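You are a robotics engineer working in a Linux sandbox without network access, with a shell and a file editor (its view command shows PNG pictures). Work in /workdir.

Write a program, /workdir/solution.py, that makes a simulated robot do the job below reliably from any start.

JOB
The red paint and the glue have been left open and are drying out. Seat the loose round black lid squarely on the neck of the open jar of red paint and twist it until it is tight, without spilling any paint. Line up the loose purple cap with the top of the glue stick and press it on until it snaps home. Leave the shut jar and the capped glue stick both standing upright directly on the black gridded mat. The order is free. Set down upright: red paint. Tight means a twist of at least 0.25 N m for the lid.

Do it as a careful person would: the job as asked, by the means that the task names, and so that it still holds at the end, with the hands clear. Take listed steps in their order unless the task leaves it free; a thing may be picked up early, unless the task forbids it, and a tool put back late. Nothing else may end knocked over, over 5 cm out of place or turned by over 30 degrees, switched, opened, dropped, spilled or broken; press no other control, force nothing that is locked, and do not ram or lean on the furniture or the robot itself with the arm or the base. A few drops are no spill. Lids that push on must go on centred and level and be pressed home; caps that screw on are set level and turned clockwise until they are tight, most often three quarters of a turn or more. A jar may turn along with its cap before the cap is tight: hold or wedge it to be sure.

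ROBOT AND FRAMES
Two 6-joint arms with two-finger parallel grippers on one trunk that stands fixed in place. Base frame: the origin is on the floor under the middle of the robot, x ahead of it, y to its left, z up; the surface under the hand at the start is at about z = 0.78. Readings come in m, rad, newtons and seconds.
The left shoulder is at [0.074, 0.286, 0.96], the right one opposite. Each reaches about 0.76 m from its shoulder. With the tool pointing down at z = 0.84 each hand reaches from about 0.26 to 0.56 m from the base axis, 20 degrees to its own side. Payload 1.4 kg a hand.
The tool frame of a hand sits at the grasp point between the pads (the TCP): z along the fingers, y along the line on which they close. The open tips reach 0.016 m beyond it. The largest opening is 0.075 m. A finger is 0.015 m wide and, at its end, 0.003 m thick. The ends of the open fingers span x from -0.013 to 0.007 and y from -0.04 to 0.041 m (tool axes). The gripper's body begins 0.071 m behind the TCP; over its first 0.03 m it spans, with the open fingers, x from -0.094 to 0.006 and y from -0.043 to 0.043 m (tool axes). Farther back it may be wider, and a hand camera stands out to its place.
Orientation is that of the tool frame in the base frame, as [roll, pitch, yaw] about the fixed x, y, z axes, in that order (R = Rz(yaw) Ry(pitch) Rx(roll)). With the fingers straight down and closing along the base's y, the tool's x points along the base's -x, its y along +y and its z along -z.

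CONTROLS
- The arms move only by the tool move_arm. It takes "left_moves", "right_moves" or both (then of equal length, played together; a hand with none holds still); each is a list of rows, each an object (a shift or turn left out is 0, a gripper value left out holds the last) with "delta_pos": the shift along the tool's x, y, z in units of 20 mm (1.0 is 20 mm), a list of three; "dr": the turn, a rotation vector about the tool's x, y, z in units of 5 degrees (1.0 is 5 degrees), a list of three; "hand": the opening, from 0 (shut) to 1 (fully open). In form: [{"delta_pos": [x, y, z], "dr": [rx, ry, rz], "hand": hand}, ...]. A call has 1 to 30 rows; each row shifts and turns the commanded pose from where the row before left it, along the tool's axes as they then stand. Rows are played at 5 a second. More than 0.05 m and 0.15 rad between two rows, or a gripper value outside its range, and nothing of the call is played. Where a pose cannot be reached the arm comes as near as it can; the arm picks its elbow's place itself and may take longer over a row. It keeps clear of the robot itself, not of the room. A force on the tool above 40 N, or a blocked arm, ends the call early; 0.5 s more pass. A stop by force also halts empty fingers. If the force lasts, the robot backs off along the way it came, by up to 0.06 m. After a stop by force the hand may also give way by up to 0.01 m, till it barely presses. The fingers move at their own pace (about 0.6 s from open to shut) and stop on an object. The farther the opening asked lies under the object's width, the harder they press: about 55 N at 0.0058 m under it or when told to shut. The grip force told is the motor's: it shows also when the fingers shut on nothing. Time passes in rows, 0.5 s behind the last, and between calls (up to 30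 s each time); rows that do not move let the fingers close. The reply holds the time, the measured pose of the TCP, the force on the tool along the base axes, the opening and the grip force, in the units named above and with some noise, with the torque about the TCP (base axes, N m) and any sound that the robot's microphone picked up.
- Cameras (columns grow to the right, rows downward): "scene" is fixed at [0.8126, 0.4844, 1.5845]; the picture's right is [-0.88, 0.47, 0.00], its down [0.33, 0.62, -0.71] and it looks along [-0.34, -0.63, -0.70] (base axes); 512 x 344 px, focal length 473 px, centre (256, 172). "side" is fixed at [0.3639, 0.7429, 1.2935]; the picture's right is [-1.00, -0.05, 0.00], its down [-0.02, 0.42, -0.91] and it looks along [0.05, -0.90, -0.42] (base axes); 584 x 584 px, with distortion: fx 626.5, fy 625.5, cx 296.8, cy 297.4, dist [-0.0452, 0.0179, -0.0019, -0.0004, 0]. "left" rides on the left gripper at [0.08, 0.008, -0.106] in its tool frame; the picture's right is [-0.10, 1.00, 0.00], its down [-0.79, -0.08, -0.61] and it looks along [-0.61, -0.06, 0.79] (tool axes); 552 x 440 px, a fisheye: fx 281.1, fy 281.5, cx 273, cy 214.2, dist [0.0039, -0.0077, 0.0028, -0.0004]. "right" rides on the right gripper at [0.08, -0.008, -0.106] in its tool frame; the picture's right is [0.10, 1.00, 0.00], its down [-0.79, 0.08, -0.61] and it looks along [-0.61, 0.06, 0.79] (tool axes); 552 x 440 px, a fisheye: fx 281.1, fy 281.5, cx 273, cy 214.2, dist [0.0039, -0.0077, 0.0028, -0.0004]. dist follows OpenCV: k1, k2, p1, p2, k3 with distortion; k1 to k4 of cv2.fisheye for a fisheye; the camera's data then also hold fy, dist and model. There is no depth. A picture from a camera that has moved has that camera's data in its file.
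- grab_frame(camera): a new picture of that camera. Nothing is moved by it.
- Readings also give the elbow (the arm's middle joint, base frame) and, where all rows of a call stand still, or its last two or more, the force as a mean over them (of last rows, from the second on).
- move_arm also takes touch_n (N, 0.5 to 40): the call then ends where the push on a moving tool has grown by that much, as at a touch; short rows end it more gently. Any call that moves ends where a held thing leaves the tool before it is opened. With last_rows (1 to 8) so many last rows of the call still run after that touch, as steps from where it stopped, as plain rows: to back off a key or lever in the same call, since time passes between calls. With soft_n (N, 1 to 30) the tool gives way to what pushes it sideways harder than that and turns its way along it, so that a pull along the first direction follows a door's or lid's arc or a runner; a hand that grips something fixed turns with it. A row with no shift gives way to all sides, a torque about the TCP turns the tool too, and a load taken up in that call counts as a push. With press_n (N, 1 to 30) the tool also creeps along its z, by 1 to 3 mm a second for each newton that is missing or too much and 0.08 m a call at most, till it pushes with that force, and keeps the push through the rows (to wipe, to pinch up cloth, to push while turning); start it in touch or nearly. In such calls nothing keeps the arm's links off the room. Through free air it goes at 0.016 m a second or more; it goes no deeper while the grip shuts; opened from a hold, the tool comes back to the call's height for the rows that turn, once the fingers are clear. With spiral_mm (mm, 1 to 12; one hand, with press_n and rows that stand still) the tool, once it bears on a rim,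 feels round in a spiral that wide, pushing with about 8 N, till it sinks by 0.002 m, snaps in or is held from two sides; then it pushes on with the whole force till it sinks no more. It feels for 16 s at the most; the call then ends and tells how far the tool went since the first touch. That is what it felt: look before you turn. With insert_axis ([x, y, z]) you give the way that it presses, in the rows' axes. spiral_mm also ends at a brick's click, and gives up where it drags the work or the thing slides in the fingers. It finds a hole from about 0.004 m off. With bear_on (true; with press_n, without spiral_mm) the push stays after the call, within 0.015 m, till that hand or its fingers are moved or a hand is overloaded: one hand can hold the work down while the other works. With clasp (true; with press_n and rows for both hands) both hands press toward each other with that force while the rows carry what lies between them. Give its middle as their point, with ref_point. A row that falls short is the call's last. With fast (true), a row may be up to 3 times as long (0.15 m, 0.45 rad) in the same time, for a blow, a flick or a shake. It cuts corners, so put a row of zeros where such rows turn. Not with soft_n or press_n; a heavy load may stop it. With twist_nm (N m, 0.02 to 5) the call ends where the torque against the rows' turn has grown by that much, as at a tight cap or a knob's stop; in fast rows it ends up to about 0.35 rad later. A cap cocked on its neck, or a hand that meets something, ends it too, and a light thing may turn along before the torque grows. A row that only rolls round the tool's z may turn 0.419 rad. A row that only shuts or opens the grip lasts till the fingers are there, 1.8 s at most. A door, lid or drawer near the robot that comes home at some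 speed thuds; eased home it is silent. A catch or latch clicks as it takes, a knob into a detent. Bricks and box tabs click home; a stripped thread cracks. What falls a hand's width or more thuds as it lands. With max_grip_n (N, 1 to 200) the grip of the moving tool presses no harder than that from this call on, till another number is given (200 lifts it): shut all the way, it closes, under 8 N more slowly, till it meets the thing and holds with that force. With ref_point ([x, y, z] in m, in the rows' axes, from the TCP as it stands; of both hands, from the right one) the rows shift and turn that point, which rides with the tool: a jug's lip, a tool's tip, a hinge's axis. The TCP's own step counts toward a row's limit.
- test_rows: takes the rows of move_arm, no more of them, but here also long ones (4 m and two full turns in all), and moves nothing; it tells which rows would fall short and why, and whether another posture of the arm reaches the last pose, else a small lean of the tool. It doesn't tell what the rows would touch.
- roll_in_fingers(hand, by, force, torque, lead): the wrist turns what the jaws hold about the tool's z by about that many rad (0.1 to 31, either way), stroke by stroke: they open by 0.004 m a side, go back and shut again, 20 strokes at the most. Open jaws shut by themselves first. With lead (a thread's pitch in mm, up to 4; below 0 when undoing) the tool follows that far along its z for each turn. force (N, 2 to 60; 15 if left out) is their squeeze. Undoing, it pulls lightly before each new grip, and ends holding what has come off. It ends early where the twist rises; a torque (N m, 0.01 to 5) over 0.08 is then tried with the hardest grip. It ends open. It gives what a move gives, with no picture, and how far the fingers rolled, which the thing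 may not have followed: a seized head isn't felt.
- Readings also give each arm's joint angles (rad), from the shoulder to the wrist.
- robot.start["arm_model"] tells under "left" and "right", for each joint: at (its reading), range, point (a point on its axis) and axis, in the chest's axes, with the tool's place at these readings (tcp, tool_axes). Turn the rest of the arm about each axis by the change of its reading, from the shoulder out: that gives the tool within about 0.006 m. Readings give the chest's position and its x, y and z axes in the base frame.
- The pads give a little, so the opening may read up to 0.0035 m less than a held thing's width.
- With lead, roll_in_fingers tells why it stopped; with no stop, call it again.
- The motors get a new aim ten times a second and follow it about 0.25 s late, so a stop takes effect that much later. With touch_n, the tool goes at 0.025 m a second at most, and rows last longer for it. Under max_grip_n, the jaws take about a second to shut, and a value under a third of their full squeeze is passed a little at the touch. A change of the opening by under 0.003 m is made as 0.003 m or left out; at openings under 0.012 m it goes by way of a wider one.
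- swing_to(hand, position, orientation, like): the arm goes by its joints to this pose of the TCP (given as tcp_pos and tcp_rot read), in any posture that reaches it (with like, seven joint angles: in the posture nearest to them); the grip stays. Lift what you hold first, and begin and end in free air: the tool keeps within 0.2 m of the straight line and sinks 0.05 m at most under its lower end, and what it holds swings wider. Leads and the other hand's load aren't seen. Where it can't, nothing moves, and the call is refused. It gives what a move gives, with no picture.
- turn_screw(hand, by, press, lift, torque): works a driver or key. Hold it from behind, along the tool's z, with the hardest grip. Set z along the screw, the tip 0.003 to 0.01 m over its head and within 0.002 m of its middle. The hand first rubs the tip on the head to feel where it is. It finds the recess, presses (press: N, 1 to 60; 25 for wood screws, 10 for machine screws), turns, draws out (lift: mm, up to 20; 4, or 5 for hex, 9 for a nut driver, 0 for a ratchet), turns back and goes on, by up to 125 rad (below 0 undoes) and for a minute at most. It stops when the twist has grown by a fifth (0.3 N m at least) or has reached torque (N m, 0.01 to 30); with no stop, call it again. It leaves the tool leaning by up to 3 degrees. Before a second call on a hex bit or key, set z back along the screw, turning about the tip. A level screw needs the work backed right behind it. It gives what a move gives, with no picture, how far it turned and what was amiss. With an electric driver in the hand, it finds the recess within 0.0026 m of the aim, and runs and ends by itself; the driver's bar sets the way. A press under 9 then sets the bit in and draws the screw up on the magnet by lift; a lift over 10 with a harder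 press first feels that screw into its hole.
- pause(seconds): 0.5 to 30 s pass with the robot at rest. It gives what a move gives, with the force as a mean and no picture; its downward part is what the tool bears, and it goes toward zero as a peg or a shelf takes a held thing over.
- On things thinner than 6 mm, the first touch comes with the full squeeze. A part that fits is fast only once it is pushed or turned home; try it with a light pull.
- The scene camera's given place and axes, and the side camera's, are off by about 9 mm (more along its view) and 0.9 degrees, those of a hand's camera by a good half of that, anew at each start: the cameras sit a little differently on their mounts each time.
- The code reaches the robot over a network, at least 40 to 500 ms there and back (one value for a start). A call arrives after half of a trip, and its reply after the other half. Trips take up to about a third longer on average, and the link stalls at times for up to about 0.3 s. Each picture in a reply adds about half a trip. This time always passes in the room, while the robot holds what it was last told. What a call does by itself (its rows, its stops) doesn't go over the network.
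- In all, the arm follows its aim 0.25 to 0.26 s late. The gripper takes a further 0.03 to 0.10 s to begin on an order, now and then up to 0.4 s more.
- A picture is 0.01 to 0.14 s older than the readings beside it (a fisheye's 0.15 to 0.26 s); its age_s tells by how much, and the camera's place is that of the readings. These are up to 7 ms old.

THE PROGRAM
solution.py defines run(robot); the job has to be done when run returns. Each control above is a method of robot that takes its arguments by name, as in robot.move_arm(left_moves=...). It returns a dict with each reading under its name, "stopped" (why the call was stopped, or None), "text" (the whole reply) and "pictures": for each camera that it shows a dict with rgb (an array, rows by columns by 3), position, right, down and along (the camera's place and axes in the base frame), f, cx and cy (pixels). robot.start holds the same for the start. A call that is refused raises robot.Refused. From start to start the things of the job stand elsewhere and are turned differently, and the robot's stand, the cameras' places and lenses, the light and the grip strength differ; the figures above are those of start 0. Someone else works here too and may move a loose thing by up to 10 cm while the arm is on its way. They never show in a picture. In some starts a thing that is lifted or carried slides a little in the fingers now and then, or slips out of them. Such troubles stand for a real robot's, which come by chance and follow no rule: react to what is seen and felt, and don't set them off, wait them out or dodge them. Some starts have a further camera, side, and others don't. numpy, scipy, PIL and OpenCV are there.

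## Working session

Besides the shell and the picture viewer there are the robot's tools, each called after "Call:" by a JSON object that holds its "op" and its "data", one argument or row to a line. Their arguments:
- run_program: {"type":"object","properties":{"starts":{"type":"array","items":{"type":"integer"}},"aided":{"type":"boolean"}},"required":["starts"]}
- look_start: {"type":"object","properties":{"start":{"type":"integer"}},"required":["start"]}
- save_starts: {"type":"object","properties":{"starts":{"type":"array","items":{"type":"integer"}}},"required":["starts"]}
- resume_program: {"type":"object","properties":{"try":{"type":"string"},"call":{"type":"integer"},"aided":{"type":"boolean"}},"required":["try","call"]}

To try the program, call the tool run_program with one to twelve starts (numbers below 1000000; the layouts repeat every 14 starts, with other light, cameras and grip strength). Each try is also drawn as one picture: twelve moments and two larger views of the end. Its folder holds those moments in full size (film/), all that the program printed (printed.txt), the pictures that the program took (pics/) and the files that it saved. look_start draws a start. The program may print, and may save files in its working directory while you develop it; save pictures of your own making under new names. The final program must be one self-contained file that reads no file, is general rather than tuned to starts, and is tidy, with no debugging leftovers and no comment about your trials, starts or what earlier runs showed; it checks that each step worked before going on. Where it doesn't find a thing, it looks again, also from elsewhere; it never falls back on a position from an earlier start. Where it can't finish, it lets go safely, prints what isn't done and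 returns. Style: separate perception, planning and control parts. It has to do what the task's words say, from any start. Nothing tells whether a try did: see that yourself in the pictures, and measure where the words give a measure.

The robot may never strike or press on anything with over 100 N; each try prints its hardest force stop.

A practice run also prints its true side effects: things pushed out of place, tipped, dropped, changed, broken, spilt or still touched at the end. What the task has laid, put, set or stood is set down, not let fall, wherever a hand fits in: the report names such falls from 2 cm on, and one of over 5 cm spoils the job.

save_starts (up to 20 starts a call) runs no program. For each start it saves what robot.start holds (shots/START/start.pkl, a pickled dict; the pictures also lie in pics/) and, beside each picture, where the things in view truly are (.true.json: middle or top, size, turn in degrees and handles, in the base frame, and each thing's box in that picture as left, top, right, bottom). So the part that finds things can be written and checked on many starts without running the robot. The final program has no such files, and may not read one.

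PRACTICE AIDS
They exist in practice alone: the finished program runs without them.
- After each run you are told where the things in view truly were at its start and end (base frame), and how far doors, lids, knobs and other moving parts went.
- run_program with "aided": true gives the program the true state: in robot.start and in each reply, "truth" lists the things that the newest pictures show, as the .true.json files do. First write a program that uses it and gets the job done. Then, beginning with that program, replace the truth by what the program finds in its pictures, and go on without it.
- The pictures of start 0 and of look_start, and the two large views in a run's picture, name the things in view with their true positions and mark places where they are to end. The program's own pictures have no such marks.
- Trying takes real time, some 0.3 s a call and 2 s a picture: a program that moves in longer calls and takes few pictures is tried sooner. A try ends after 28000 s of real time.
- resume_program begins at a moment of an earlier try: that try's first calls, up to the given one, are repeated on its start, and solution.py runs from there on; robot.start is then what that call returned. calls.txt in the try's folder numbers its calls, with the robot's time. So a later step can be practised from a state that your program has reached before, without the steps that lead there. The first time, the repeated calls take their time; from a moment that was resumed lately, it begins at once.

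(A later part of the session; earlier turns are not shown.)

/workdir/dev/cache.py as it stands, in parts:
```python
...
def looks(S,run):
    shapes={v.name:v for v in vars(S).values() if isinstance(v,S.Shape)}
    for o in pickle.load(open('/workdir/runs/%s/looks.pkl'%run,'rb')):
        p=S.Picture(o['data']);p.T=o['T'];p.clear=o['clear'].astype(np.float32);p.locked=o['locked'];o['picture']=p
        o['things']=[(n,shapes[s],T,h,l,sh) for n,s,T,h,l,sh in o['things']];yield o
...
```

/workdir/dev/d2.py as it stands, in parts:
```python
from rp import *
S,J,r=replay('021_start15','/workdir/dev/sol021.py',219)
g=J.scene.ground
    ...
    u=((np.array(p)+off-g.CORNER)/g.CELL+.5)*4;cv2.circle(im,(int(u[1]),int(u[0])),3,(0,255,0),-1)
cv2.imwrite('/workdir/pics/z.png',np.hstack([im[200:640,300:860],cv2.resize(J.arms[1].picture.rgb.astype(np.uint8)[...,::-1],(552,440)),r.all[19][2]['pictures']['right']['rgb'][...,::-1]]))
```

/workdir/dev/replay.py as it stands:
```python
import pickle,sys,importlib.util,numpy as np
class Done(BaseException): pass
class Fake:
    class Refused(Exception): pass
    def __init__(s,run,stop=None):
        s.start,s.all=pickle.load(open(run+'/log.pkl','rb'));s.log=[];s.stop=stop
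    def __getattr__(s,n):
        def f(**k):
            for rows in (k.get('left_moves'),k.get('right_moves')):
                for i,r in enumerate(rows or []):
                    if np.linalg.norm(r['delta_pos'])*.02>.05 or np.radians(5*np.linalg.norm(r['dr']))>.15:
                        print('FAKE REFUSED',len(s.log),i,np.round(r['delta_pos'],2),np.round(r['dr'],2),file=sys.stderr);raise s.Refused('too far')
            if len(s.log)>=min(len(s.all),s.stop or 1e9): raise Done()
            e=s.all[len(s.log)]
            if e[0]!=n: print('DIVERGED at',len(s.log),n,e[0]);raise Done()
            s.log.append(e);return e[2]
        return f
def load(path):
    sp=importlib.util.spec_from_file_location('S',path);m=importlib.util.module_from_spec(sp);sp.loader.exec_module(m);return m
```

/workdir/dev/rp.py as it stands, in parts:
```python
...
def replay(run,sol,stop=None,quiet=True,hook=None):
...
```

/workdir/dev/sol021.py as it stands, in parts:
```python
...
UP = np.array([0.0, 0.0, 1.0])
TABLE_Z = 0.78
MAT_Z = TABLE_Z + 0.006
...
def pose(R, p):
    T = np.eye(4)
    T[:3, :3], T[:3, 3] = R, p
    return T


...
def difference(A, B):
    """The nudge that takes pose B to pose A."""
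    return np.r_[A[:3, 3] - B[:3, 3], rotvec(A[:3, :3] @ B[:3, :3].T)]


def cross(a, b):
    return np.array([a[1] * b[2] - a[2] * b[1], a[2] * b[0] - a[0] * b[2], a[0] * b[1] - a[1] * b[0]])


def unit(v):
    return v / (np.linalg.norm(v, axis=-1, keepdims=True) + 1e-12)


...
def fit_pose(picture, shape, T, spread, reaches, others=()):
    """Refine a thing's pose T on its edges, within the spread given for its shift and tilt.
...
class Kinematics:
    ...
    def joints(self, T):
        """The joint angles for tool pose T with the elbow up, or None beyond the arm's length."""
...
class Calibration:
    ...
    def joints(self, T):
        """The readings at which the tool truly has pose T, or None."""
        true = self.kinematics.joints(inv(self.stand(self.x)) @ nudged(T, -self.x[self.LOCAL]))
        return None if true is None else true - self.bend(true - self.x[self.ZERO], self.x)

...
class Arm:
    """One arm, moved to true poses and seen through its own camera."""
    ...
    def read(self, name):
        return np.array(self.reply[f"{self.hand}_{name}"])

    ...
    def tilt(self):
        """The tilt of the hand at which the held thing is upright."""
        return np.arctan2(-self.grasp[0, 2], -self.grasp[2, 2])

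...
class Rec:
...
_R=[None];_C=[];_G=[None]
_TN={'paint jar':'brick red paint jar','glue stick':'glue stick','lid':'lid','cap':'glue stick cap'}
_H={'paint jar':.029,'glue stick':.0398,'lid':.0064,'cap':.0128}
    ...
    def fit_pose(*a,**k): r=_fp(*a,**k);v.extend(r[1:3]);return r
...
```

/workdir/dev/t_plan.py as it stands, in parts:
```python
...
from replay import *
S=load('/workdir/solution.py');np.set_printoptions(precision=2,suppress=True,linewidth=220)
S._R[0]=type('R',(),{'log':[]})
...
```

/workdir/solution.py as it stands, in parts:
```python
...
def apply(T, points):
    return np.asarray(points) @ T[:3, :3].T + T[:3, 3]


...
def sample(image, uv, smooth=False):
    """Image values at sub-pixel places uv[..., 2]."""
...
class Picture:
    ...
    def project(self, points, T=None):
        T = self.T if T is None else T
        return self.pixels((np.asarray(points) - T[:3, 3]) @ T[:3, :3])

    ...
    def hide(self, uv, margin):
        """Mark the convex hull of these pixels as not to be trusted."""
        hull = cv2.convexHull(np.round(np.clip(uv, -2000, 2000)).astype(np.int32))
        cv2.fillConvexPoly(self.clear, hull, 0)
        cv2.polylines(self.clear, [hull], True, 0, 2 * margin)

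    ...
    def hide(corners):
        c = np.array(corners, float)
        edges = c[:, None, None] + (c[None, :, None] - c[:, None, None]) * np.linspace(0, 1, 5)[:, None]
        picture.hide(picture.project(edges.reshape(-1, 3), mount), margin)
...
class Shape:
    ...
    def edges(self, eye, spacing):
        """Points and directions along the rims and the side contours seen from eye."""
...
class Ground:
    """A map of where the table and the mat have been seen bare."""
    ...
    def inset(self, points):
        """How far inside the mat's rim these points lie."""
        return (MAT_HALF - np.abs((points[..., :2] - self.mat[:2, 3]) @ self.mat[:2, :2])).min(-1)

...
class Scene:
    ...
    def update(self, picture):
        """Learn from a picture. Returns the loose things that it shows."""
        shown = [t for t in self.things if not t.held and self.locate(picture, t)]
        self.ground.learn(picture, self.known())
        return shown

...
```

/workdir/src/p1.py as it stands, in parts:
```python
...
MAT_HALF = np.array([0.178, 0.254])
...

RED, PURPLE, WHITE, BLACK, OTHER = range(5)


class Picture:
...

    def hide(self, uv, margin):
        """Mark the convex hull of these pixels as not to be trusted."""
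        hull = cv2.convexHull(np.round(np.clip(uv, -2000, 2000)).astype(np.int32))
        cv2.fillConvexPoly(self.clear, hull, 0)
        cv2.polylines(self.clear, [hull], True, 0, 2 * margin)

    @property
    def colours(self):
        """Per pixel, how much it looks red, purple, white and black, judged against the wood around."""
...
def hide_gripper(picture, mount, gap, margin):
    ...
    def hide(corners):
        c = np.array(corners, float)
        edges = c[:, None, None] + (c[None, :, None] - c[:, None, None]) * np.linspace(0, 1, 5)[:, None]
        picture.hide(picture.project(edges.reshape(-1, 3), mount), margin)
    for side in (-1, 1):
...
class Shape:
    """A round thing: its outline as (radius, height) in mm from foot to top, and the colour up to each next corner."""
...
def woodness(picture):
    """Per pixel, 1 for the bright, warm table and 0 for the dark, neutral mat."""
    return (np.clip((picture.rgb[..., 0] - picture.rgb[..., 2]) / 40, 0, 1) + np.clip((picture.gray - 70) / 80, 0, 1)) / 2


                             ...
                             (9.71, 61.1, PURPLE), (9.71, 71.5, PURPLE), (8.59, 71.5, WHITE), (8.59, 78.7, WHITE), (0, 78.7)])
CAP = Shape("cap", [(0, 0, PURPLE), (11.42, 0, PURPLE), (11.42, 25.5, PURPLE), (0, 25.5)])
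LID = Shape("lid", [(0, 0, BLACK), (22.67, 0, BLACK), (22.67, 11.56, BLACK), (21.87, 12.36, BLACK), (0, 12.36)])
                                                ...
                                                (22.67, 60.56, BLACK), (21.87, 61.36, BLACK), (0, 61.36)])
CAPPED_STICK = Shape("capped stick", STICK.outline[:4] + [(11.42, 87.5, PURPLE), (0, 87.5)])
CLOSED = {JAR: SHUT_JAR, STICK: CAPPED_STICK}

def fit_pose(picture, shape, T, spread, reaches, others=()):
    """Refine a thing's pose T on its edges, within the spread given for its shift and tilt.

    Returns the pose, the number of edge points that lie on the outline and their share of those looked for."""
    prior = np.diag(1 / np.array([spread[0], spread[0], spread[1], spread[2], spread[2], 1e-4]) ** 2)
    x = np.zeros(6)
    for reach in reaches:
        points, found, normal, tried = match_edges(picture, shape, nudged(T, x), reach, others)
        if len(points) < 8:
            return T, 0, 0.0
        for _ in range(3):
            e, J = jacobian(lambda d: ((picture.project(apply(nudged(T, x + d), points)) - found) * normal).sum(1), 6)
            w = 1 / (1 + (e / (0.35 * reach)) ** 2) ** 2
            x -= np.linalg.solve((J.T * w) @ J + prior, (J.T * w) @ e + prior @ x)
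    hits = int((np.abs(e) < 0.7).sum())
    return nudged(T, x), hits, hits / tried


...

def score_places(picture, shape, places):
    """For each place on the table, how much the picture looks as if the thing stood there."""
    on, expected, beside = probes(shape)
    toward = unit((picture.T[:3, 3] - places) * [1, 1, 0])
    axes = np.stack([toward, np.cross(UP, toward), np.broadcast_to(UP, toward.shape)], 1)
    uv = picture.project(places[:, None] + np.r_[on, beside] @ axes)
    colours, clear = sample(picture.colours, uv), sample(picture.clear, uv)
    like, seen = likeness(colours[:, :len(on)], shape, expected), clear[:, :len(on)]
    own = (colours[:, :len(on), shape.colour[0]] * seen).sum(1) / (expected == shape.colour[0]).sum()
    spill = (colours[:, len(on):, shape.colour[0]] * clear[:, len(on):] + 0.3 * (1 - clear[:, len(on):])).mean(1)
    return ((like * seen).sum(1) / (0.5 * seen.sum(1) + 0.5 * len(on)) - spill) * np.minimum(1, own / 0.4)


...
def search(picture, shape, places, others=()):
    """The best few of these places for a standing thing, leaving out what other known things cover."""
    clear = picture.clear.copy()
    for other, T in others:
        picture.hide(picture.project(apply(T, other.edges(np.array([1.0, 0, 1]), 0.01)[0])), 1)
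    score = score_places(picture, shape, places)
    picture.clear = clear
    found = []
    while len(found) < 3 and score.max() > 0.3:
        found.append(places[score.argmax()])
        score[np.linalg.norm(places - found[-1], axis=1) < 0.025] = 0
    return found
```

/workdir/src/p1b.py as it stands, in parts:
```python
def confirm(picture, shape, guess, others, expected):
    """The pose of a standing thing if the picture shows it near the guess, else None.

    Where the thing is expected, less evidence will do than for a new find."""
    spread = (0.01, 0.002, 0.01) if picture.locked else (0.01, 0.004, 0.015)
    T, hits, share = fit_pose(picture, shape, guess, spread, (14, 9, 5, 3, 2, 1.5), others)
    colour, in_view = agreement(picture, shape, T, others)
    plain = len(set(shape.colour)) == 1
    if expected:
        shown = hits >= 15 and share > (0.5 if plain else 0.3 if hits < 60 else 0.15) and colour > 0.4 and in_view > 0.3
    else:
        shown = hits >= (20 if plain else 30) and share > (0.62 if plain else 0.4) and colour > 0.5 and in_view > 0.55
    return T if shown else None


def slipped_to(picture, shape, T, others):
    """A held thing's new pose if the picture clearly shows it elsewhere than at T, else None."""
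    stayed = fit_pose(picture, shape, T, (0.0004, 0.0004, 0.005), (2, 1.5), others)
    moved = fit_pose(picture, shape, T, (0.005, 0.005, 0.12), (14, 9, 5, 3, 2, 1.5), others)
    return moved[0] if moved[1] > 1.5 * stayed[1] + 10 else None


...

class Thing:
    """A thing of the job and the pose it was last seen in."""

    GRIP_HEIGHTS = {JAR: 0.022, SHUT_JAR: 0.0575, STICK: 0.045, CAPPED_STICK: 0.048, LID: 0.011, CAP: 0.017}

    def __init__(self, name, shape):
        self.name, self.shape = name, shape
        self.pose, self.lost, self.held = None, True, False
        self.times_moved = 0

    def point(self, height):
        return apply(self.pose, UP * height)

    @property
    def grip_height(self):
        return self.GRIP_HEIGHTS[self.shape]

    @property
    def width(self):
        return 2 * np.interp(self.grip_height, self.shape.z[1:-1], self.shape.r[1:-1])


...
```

```bash
cd /workdir/dev && cat > t_map.py <<'E'
from cache import *
S=load('/workdir/solution.py');from_S=vars(S);globals().update({k:v for k,v in from_S.items() if k not in('run','load')})
def learn(g,picture,things):
    uv=picture.project(g.cells)
    offset=picture.T[:3,3]-g.cells
    detail=offset[...,2]/np.linalg.norm(offset,axis=-1)**2     # how large the ground shows
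    clear=picture.clear.copy()
    for shape,T in things:
        picture.hide(picture.project(apply(T,shape.edges(np.array([1.0,0,1]),0.01)[0])),3)
    seen=(sample(picture.clear,uv)>.99);picture.clear=clear
    on=seen&g.near_mat&(detail>1.5)&(offset[...,2]>0.45*np.linalg.norm(offset,axis=-1))
    if not picture.locked or on.sum()<100: return
    base=sample(cv2.morphologyEx(cv2.GaussianBlur(picture.rgb,(0,0),.6),cv2.MORPH_OPEN,np.ones((4,4))),uv)
    f=np.dstack([base.mean(-1),base[...,0]-base[...,2],base[...,1]-base[...,2]])
    d=f-np.median(f[on&(g.inset(g.cells)>0)],0)
    odd=(d[...,0]>40)|(np.abs(d[...,1:]).max(-1)>10)
    w=on*np.minimum(detail,4)**2
    g.W+=w;g.B+=w*~odd
rows=[]
for run in sys.argv[1:]:
    g=None
    for o in looks(S,run):
        if g is None: g=S.Ground(o['mat']);g.W=np.zeros(g.bare.shape);g.B=g.W.copy();early=None
        learn(g,o['picture'],[(s,T) for n,s,T,h,l,sh in o['things'] if T is not None and not l])
        if o['n']<25: early=(g.B/(g.W+1e-9),g.W>0)
    c=((o['mat'][:2,3]-g.CORNER)/g.CELL).astype(int);ims=[]
    for fr,k in (early,(g.B/(g.W+1e-9),g.W>0)):
        im=np.dstack([fr*255,fr*255,(fr>.6)*255]);im[~k]=(80,0,0)
        ims.append(cv2.resize(im[c[0]-40:c[0]+20,c[1]-55:c[1]+55].astype(np.uint8),None,fx=3,fy=3,interpolation=0))
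    rows.append(np.vstack(ims))
rows+=[rows[0]*0]*(-len(rows)%5)
cv2.imwrite('/workdir/pics/z.png',np.vstack([np.hstack(rows[i:i+5]) for i in range(0,len(rows),5)]))
E
time python3 t_map.py $(cd ../runs; ls -d 02[01]_*) 2>&1 | tail -3
```

```text
real	0m9.687s
user	0m7.822s
sys	0m2.220s
```

View /workdir/pics/z.png

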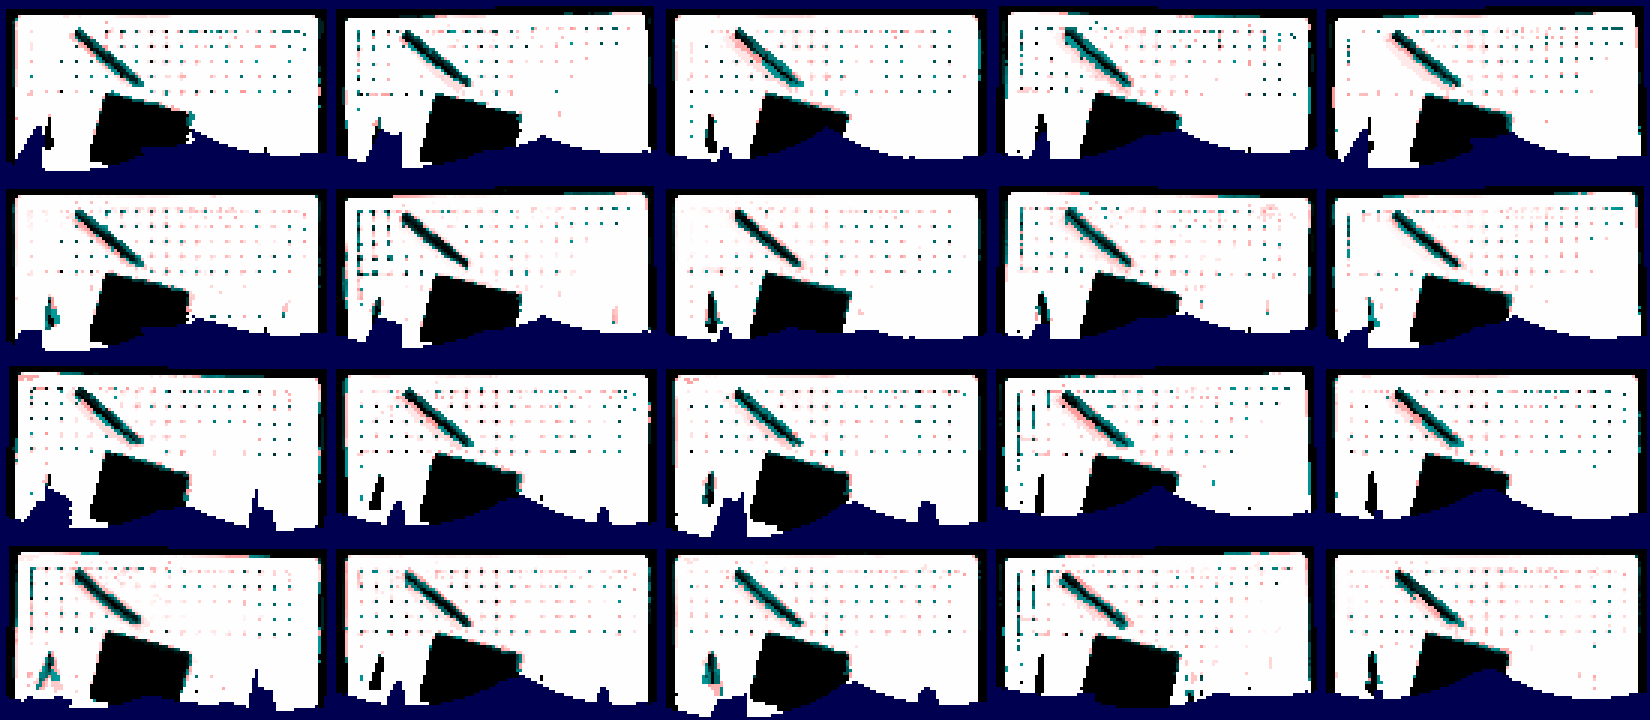

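```bash
cd /workdir/dev && cat > d3.py <<'E'
from rp import *
rec=[]
def hook(S,J):
    f=S.Arm.play;g=S.Arm.settle;state={}
    def play(s,c,*a):
        f(s,c,*a)
        if state: rec.append((len(S._R[0].log),(s.command-s.q)*1e3,(s.calibration.joints(state['T'])-s.q)*1e3,S.difference(state['T'],s.tool)[:3]*1e3))
    def settle(s,T,tol):
        state['T']=T;rec.append((0,(s.command-s.q)*1e3,(s.calibration.joints(T)-s.q)*1e3,S.difference(T,s.tool)[:3]*1e3));r=g(s,T,tol);state.clear();return r
    S.Arm.play=play;S.Arm.settle=settle
a,b=int(sys.argv[2]),int(sys.argv[3])
S,J,r=replay(sys.argv[1],'/workdir/dev/sol021.py',b,hook=hook)
np.set_printoptions(precision=1,suppress=True,linewidth=200,formatter={'float':lambda v:'%5.1f'%v})
for i,(n,c,g,m) in enumerate(rec):
    if n>=a or (n==0 and i+1<len(rec) and rec[i+1][0]>=a): print('%3d'%n,'cmd-q',c,'goal-q',g,'miss',m)
E
python3 d3.py 021_start17 148 176 & python3 d3.py 020_start5 86 112 > /tmp/o5; wait; cat /tmp/o5
```

```text
  0 cmd-q [  2.8  19.3  -5.1   1.2  -8.0   1.2] goal-q [  4.4  17.4 -11.4  -2.0  -2.3  -2.6] miss [  0.1   1.9  -4.3]
150 cmd-q [  3.6  23.1 -10.5   6.5  -8.8  -2.6] goal-q [  2.5  10.7 -10.4   4.5  -1.7  -4.8] miss [  0.0   1.1  -1.7]
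151 cmd-q [  0.5  14.5  -8.4   3.4  -5.7  -2.8] goal-q [ -2.1  -4.3  -2.1  -0.9   2.4  -2.7] miss [  1.7  -0.3   1.3]
152 cmd-q [  0.0  13.3  -5.1  -0.9  -2.1  -3.6] goal-q [ -2.6  -5.5   1.2   1.4   2.6  -2.9] miss [  0.7  -1.0   1.5]
153 cmd-q [ -0.9  10.6  -2.7  -3.8   2.1  -3.4] goal-q [ -3.4  -8.2   3.7   0.6   2.6  -2.9] miss [  0.8  -1.3   2.0]
154 cmd-q [  0.1   5.2   2.1  -6.9   3.1  -0.5] goal-q [ -3.4  -8.7   6.2  -2.8   2.6   1.3] miss [  0.7  -1.2   1.5]
155 cmd-q [ -1.0   4.7   2.8  -6.6   2.0  -0.8] goal-q [ -3.4  -9.2   7.0  -1.5  -4.1   1.3] miss [  0.4  -0.5   2.5]
156 cmd-q [ -3.0  -0.8   7.0  -7.5  -0.5   0.0] goal-q [ -3.4  -9.2   7.0  -1.5  -4.1   1.3] miss [  0.4  -0.5   2.5]
157 cmd-q [ -3.5  -5.0  -6.1   4.7   0.3  -1.1] goal-q [ -3.4  -8.6  -9.9  11.6  -2.9  -0.2] miss [  3.0   0.5   5.4]
  0 cmd-q [  1.5  20.7  -3.5  -0.8 -12.5   3.4] goal-q [ -2.4  18.7  -9.7  -5.3  -8.1   0.4] miss [  1.7   0.9  -4.5]
167 cmd-q [ -1.1  14.6  -9.5  -0.7  -6.0   1.3] goal-q [ -3.5   1.4  -9.9  -1.9   3.2  -1.9] miss [  3.7  -0.1   0.2]
168 cmd-q [ -1.3  11.0  -9.0   1.4  -3.6   0.8] goal-q [ -3.5  -3.1  -3.8   1.3   3.7  -1.8] miss [  2.1  -0.8   1.1]
169 cmd-q [ -1.5   8.3  -3.6  -1.9  -2.3   2.8] goal-q [ -3.5  -3.9   3.8  -2.4   3.7   1.2] miss [  0.7  -1.4   0.2]
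170 cmd-q [ -2.5   9.8  -5.4  -0.5   3.2   0.3] goal-q [ -3.5  -3.2   2.4   0.8   1.7  -0.7] miss [  0.5  -1.3   0.6]
171 cmd-q [ -2.6   8.5  -4.0   1.9   6.1  -1.6] goal-q [ -3.5  -3.7   3.5   3.9  -2.5  -2.6] miss [ -0.3  -1.1   1.4]
172 cmd-q [ -1.9   7.8  -4.0   5.2   9.8  -0.7] goal-q [ -3.5  -4.4   3.5   4.2  -2.7  -2.3] miss [ -0.2  -1.1   1.7]
173 cmd-q [ -2.9   6.7  -5.6  10.4   8.5  -3.2] goal-q [ -3.5  -3.6   0.2   6.8  -2.7  -2.8] miss [  0.2  -0.9   2.1]
174 cmd-q [ -4.6   3.3  -3.2  11.2   5.7  -3.3] goal-q [ -3.5  -4.0   2.0   4.0  -3.6  -1.8] miss [  0.2  -0.8   1.9]
  0 cmd-q [  3.3   9.5   7.3  -7.5   8.0   6.3] goal-q [  0.6   2.3   3.9  -2.9   5.0   3.1] miss [ -0.4   0.8  -2.0]
 88 cmd-q [  3.7  10.4   6.0  -6.1   9.2   4.5] goal-q [  0.6   1.8   0.4   0.3   3.3  -0.5] miss [ -0.1   0.4  -1.0]
  0 cmd-q [  0.8   9.1   5.8  -2.9   4.3  -2.8] goal-q [ -0.4   2.4  -0.7   2.1   1.2  -1.5] miss [ -0.1   0.6  -0.9]
 91 cmd-q [  1.7   7.5   8.4  -4.3   6.8  -2.1] goal-q [ -0.4   0.8   1.5  -0.6   1.2  -1.4] miss [ -0.1   0.6  -0.8]
 92 cmd-q [  2.1   4.0   7.7  -6.7   6.2  -1.8] goal-q [ -0.4  -2.7   1.2  -4.5  -1.1  -1.1] miss [  0.8  -0.5   1.1]
 93 cmd-q [  2.0   2.9   5.6  -1.7   6.3  -1.8] goal-q [ -0.4  -3.8  -1.0   3.4  -1.2  -1.1] miss [ -0.1   0.1   1.7]
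 94 cmd-q [  2.3   0.7   4.8   0.4   5.8  -2.0] goal-q [ -0.4  -3.8  -1.2   3.5  -1.2  -0.6] miss [ -0.0   0.0   1.8]
 95 cmd-q [  1.4  -1.4   3.8   2.6   4.8  -3.0] goal-q [ -0.4  -3.8  -1.4   3.6  -1.3  -0.6] miss [ -0.0  -0.0   1.9]
 96 cmd-q [  0.3  -3.5   2.7   4.8   4.5  -2.3] goal-q [ -0.4  -3.8  -1.7   3.7  -1.3  -0.2] miss [  0.0  -0.1   2.0]
 97 cmd-q [  0.6  -6.7   3.6   4.0   3.6  -2.9] goal-q [ -0.4  -4.2  -0.2   1.0  -1.3  -0.2] miss [  0.2  -0.2   1.8]
 98 cmd-q [  0.5  -6.9   0.0   1.7   2.5  -3.9] goal-q [ -0.4  -2.7  -3.2  -1.9  -1.3  -0.9] miss [  1.4  -1.1   2.3]
  0 cmd-q [ -2.8 -12.7  -4.0   1.1  -7.3  -4.9] goal-q [ -3.5  -5.4   3.0  -3.9  -4.9  -1.9] miss [  0.9   0.4   1.7]
104 cmd-q [ -3.2 -16.0  -1.4  -1.9  -3.5  -4.5] goal-q [ -3.3  -5.4   3.8  -4.6   1.8  -0.4] miss [  1.4   1.2   1.5]
105 cmd-q [ -2.7 -16.2  -0.6  -4.0   3.6  -4.1] goal-q [ -2.8  -5.4   4.6  -5.2   1.8   0.0] miss [  1.2   1.1   1.4]
106 cmd-q [ -1.9 -15.8  -1.6  -4.6  10.5  -3.3] goal-q [ -1.9  -5.4   4.0  -5.0   1.4   0.8] miss [  1.0   0.6   1.5]
107 cmd-q [ -1.1 -16.1   0.4  -1.0  11.9  -2.6] goal-q [ -1.1  -5.4   5.6   0.3  -2.4   1.5] miss [ -1.0   0.8   0.7]
108 cmd-q [ -2.8 -13.7  -4.1   6.3   5.2  -2.3] goal-q [ -1.1  -3.4   1.5   3.2  -9.3   1.8] miss [ -1.4  -0.4   0.9]
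109 cmd-q [ -1.9 -13.8  -3.9   9.0   0.4  -3.3] goal-q [ -1.1  -3.4   1.5   3.2  -9.3   1.4] miss [ -1.4  -0.3   0.9]
110 cmd-q [ -2.0 -14.5  -1.6   4.3  -0.8  -3.4] goal-q [ -1.1  -3.5   3.6  -4.0  -6.7   1.3] miss [ -0.3  -0.6   0.7]
111 cmd-q [ -2.1 -14.1  -1.9   3.5  -4.0  -3.5] goal-q [ -1.1  -3.5   3.6  -4.1  -6.7   1.2] miss [ -0.3  -0.6   0.7]
```

```bash
cd /workdir/dev && cat > t_bias.py <<'E'
from cache import *
S=load('/workdir/dev/sol021.py');globals().update({k:v for k,v in vars(S).items() if k not in('run','load')})
import collections;res=collections.defaultdict(list)
for run in sys.argv[1:]:
    for o in looks(S,run):
        p=o['picture'];th={t['name']:t for t in o['truth']};m=[t for t in o['start_truth'] if t['name']=='glass craft mat'][0]
        if not p.locked: continue
        for n,s,T,h,l,sh in o['things']:
            if not sh or S._TN[n] not in th or np.linalg.norm(T[:3,3]-p.T[:3,3])>.2 or s.name not in('cap','glue stick','lid','jar'): continue
            c=np.array(th[S._TN[n]]['centre'])-np.r_[m.get('top',m.get('centre'))[:2],MAT_Z];foot=apply(o['mat'],c);foot[2]=TABLE_Z
            if c[2]+MAT_Z>TABLE_Z+S._H[n]+.003: continue
            ahead=unit((foot-p.T[:3,3])*[1,1,0]);A=np.array([ahead,np.cross(UP,ahead),UP]);row=[]
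            others=[(s2,T2) for n2,s2,T2,h2,l2,sh2 in o['things'] if n2!=n and not l2]
            for sz,st in((.002,.01),(.0002,.01),(.0002,.002)):
                F,hits,share=fit_pose(p,s,pose(np.eye(3),np.r_[T[:2,3],TABLE_Z]),(.01,sz,st),(5,3,2,1.5),others)
                hh={'cap':0,'lid':0,'glue stick':.0715,'jar':.058}[s.name]
                row+=list(A@(apply(F,UP*hh)-foot-UP*hh)*1e3)+[share*100]
            d=foot+UP*s.height/2-p.T[:3,3];res[s.name,np.degrees(np.arctan2(np.linalg.norm(d[:2]),-d[2]))>55].append(row)
np.set_printoptions(precision=2,suppress=True,linewidth=200)
for k in sorted(res): a=np.array(res[k]);print(k,len(a),'\n  mean',a.mean(0),'\n  std ',a.std(0))
E
time python3 t_bias.py $(cd ../runs; ls -d 02[01]_*) 2>&1 | tail -30
```

```text
('cap', np.False_) 13 
  mean [ 0.45  0.19 -0.85 82.53 -0.2   0.21 -0.04 77.67 -0.21  0.2  -0.04 77.29] 
  std  [0.28 0.11 0.33 8.52 0.22 0.13 0.02 7.56 0.22 0.12 0.02 7.36]
('cap', np.True_) 3 
  mean [ 0.3   0.34 -0.63 91.36 -0.45  0.37 -0.01 91.08 -0.45  0.36 -0.01 91.21] 
  std  [0.83 0.24 0.67 6.7  0.29 0.21 0.02 6.99 0.3  0.2  0.02 7.49]
('glue stick', np.False_) 36 
  mean [-0.15  0.21  0.51 79.28  0.44  0.2   0.04 79.16  0.34  0.19  0.06 78.85] 
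  std  [0.81 0.24 0.34 8.67 0.68 0.24 0.03 9.05 0.68 0.24 0.04 9.04]
('glue stick', np.True_) 2 
  mean [-0.31  0.1   0.27 45.11  0.79  0.09  0.05 44.87  1.23 -0.01  0.04 43.5 ] 
  std  [0.75 0.13 0.11 1.63 0.22 0.16 0.01 1.86 0.66 0.25 0.   1.56]
('jar', np.False_) 38 
  mean [-0.19  0.52 -0.55 72.73 -0.58  0.51 -0.03 72.92 -0.49  0.55 -0.04 66.49] 
  std  [0.52 0.29 0.56 7.4  0.46 0.3  0.05 7.25 0.45 0.3  0.05 8.84]
('jar', np.True_) 1 
  mean [ 0.32  0.96 -1.94 62.3  -2.11  0.82 -0.11 61.26 -1.5   0.86 -0.09 46.6 ] 
  std  [0. 0. 0. 0. 0. 0. 0. 0. 0. 0. 0. 0.]
('lid', np.False_) 16 
  mean [ 0.71  0.59 -0.1  88.9   0.63  0.59 -0.01 88.29  0.62  0.59 -0.   88.4 ] 
  std  [ 0.29  0.22  0.29 11.    0.19  0.21  0.04 11.85  0.19  0.21  0.05 11.92]
('lid', np.True_) 2 
  mean [ 0.37  0.84 -0.14 82.45  0.21  0.83 -0.04 83.14  0.21  0.83 -0.04 83.14] 
  std  [0.22 0.1  0.12 9.22 0.08 0.11 0.03 9.91 0.06 0.11 0.03 9.91]
real	0m13.201s
user	0m12.780s
sys	0m0.679s
```

```bash
cd /workdir && cp -r src src_021 && python3 - <<'E'
import re
def sub(path,old,new,count=1):
    s=open(path).read();assert s.count(old)>=1,(path,old[:60]);open(path,'w').write(s.replace(old,new,count))
p='src/p1.py'
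sub(p,'''CAP = Shape("cap", [(0, 0, PURPLE), (11.42, 0, PURPLE), (11.42, 25.5, PURPLE), (0, 25.5)])''','''CAP = Shape("cap", [(0, 0, PURPLE), (11.36, 0, PURPLE), (11.36, 25.4, PURPLE), (0, 25.4)])''')
sub(p,'[(11.42, 87.5, PURPLE), (0, 87.5)]','[(11.36, 87.4, PURPLE), (0, 87.4)]')
sub(p,'''def fit_pose(picture, shape, T, spread, reaches, others=()):
    """Refine a thing's pose T on its edges, within the spread given for its shift and tilt.

    Returns the pose, the number of edge points that lie on the outline and their share of those looked for."""
    prior = np.diag(1 / np.array([spread[0], spread[0], spread[1], spread[2], spread[2], 1e-4]) ** 2)
''','''def level_axes(aside):
    """Axes ahead, aside and up, as rows."""
    aside = unit(aside * np.array([1, 1, 0]))
    return np.array([cross(aside, UP), aside, UP])


def fit_pose(picture, shape, T, spread, reaches, others=(), aside=(0, 1, 0)):
    """Refine a thing's pose T on its edges, within the spread for its shift ahead, aside and up, its roll and its pitch.

    Returns the pose, the number of edge points that lie on the outline and their share of those looked for."""
    axes = np.kron(np.eye(2), level_axes(aside))
    prior = axes.T @ np.diag(1 / np.r_[spread, 1e-4] ** 2) @ axes
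''')
p='src/p1b.py'
sub(p,'''    spread = (0.01, 0.002, 0.01) if picture.locked else (0.01, 0.004, 0.015)
''','''    spread = (0.01, 0.01, 0.0005, 0.008, 0.008) if picture.locked else (0.01, 0.01, 0.003, 0.015, 0.015)
''')
sub(p,'''share > (0.5 if plain else 0.3 if hits < 60 else 0.15)''','''share > (0.15 if hits >= 60 else 0.5 if plain and colour < 0.8 else 0.3)''')
s=open(p).read()
a=s.index('def slipped_to');b=s.index('class Thing:')
s=s[:a]+'''def gripped_at(picture, shape, guesses, aside, others):
    """The pose of a thing that still stands but has been squeezed between the pads; aside is the line they close along."""
    fits = [fit_pose(picture, shape, T, (0.0015, 0.0005, 0.0003, 0.003, 0.003), (5, 3, 2, 1.5), others, aside) for T in guesses]
    return max(fits, key=lambda fit: fit[1])[0]


def slid_to(picture, shape, T, aside, others):
    """A held thing's new pose if the picture clearly shows that it has slid or tipped between the pads, else None."""
    stayed = fit_pose(picture, shape, T, (0.0004, 0.0004, 0.0004, 0.003, 0.005), (2, 1.5), others, aside)
    fits = [fit_pose(picture, shape, T, (0.003, 0.0003, 0.003, 0.002, pitch), (14, 9, 5, 3, 2, 1.5), others, aside)
            for pitch in (0.01, 0.12)]
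    moved = fits[fits[1][1] > 1.2 * fits[0][1] + 5]
    return moved[0] if moved[1] > 1.6 * stayed[1] + 12 else None


class Ground:
    """A map of where the table and the mat look bare, by the vote of all pictures."""

    CELL = 0.005
    CORNER = np.array([0.1, -0.7])
    CLUTTER_HEIGHT = 0.045

    def __init__(self, mat):
        self.mat = mat
        xy = self.CORNER + np.stack(np.indices((190, 280)), -1) * self.CELL
        self.cells = np.dstack([xy, self.height(xy)])
        self.on_mat, self.on_table = self.inset(xy) > 0.008, self.inset(xy) < -0.012
        self.votes, self.bare_votes = np.zeros((2, 190, 280))
        self.free = np.zeros((190, 280), np.float32)

    def inset(self, points):
        """How far inside the mat's rim these points lie."""
        return (MAT_HALF - np.abs((points[..., :2] - self.mat[:2, 3]) @ self.mat[:2, :2])).min(-1)

    def height(self, points):
        return np.where(self.inset(points) > 0, MAT_Z, TABLE_Z)

    def learn(self, picture, things):
        """Bare table shows as wood, bare mat as one dark tone between its lines; the job's things don't count as clutter."""
        uv, offset = picture.project(self.cells), picture.T[:3, 3] - self.cells
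        steepness = offset[..., 2] / np.linalg.norm(offset, axis=-1)
        detail = np.minimum(steepness ** 2 / offset[..., 2], 4)
        seen = sample(picture.clear_of(things), uv) > 0.99
        table, mat = seen & self.on_table, seen & self.on_mat & (detail > 1.5) & (steepness > 0.45) & picture.locked
        bare = sample(np.float32((woodness(picture) > 0.45) & (picture.colours.sum(-1) < 0.4)), uv) > 0.9
        if mat.sum() > 100:
            rgb = sample(cv2.morphologyEx(cv2.GaussianBlur(picture.rgb, (0, 0), 0.6), cv2.MORPH_OPEN, np.ones((5, 5))), uv)[mat]
            tone = np.c_[rgb.mean(1), rgb[:, :2] - rgb[:, 2:]]
            tone -= np.median(tone, 0)
            bare[mat] = (tone[:, 0] < 40) & (np.abs(tone[:, 1:]).max(1) < 10)
        weight = detail ** 2 * (table | (mat & (mat.sum() > 100)))
        self.votes += weight
        self.bare_votes += weight * bare
        clutter = (self.on_mat | self.on_table) & (self.bare_votes <= self.votes * np.where(self.on_mat, 0.6, 0.25))
        for shape, T in things:
            clutter &= np.linalg.norm(self.cells[..., :2] - T[:2, 3], axis=-1) > shape.radius + 0.02
        specks = cv2.boxFilter(clutter.astype(np.uint8), -1, (3, 3), normalize=False) < 4
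        self.free = cv2.distanceTransform(np.uint8(specks | ~clutter), cv2.DIST_L2, 5) * self.CELL

    def forget(self, point, radius):
        """Let the next pictures outvote the earlier ones round this point."""
        near = np.linalg.norm(self.cells[..., :2] - point[:2], axis=-1) < radius
        for votes in (self.bare_votes, self.votes):
            votes[near] *= 0.01

    def room(self, points):
        """The level distance from these points to the nearest clutter."""
        return sample(self.free, ((points[..., :2] - self.CORNER) / self.CELL)[..., ::-1])


'''+s[b:]
open(p,'w').write(s)
p='src/p1.py'
sub(p,'''    def hide(self, uv, margin):
        """Mark the convex hull of these pixels as not to be trusted."""
        hull = cv2.convexHull(np.round(np.clip(uv, -2000, 2000)).astype(np.int32))
        cv2.fillConvexPoly(self.clear, hull, 0)
        cv2.polylines(self.clear, [hull], True, 0, 2 * margin)
''','''    def clear_of(self, things):
        """The mask of the pixels to be trusted, less those that these things [(shape, pose)] cover."""
        clear = self.clear.copy()
        for shape, T in things:
            blank(clear, self.project(apply(T, shape.edges(np.array([1.0, 0, 1]), 0.01)[0])), 2)
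        return clear
''')
sub(p,'''RED, PURPLE, WHITE, BLACK, OTHER = range(5)
''','''# ---------------------------------------------------------------- perception

RED, PURPLE, WHITE, BLACK, OTHER = range(5)


def blank(mask, uv, margin):
    """Zero the convex hull of these pixels in the mask."""
    hull = cv2.convexHull(np.round(np.clip(uv, -2000, 2000)).astype(np.int32))
    cv2.fillConvexPoly(mask, hull, 0)
    cv2.polylines(mask, [hull], True, 0, 2 * margin)
''')
sub(p,"picture.hide(picture.project(edges.reshape(-1, 3), mount), margin)","blank(picture.clear, picture.project(edges.reshape(-1, 3), mount), margin)")
sub(p,'''    clear = picture.clear.copy()
    for other, T in others:
        picture.hide(picture.project(apply(T, other.edges(np.array([1.0, 0, 1]), 0.01)[0])), 1)
    score = score_places(picture, shape, places)
    picture.clear = clear
''','''    score = score_places(picture, picture.clear_of(others), shape, places)
''')
sub(p,'def score_places(picture, shape, places):','def score_places(picture, mask, shape, places):')
sub(p,'colours, clear = sample(picture.colours, uv), sample(picture.clear, uv)\n    like, seen','colours, clear = sample(picture.colours, uv), sample(mask, uv)\n    like, seen')
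E
grep -n "hide(" src/p*.py; grep -n "fit_pose(" src/p*.py | cut -c1-140
```

```text
src/p1.py:185:    def hide(corners):
src/p1.py:191:        hide([(0.0065, y(0), 0.013), (0.0065, y(0.002), 0.013), (-0.001, y(0), 0.013),
src/p1.py:193:        hide([(0.006, y(0.0085), -0.016), (-0.02, y(0), -0.016), (0.006, y(0), -0.016),
src/p1.py:195:        hide([(0.006, y(0.018), -0.04), (0.006, y(0), -0.045), (-0.045, y(0), -0.045),
src/p1.py:197:    hide([(x, y, z) for x in (-0.094, 0.006) for y in (-0.05, 0.05) for z in (-0.068, -0.1)])
src/p1.py:524:def fit_pose(picture, shape, T, spread, reaches, others=(), aside=(0, 1, 0)):
src/p1b.py:8:    T, hits, share = fit_pose(picture, shape, guess, spread, (14, 9, 5, 3, 2, 1.5), others)
src/p1b.py:20:    fits = [fit_pose(picture, shape, T, (0.0015, 0.0005, 0.0003, 0.003, 0.003), (5, 3, 2, 1.5), others, aside) for T in guesse
src/p1b.py:26:    stayed = fit_pose(picture, shape, T, (0.0004, 0.0004, 0.0004, 0.003, 0.005), (2, 1.5), others, aside)
src/p1b.py:27:    fits = [fit_pose(picture, shape, T, (0.003, 0.0003, 0.003, 0.002, pitch), (14, 9, 5, 3, 2, 1.5), others, aside)
src/p5.py:114:        thing.pose = fit_pose(picture, thing.shape, arm.tool @ between_pads(grasp), (0.0007, 0.0007, 0.005), (3, 2, 1.5),
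```

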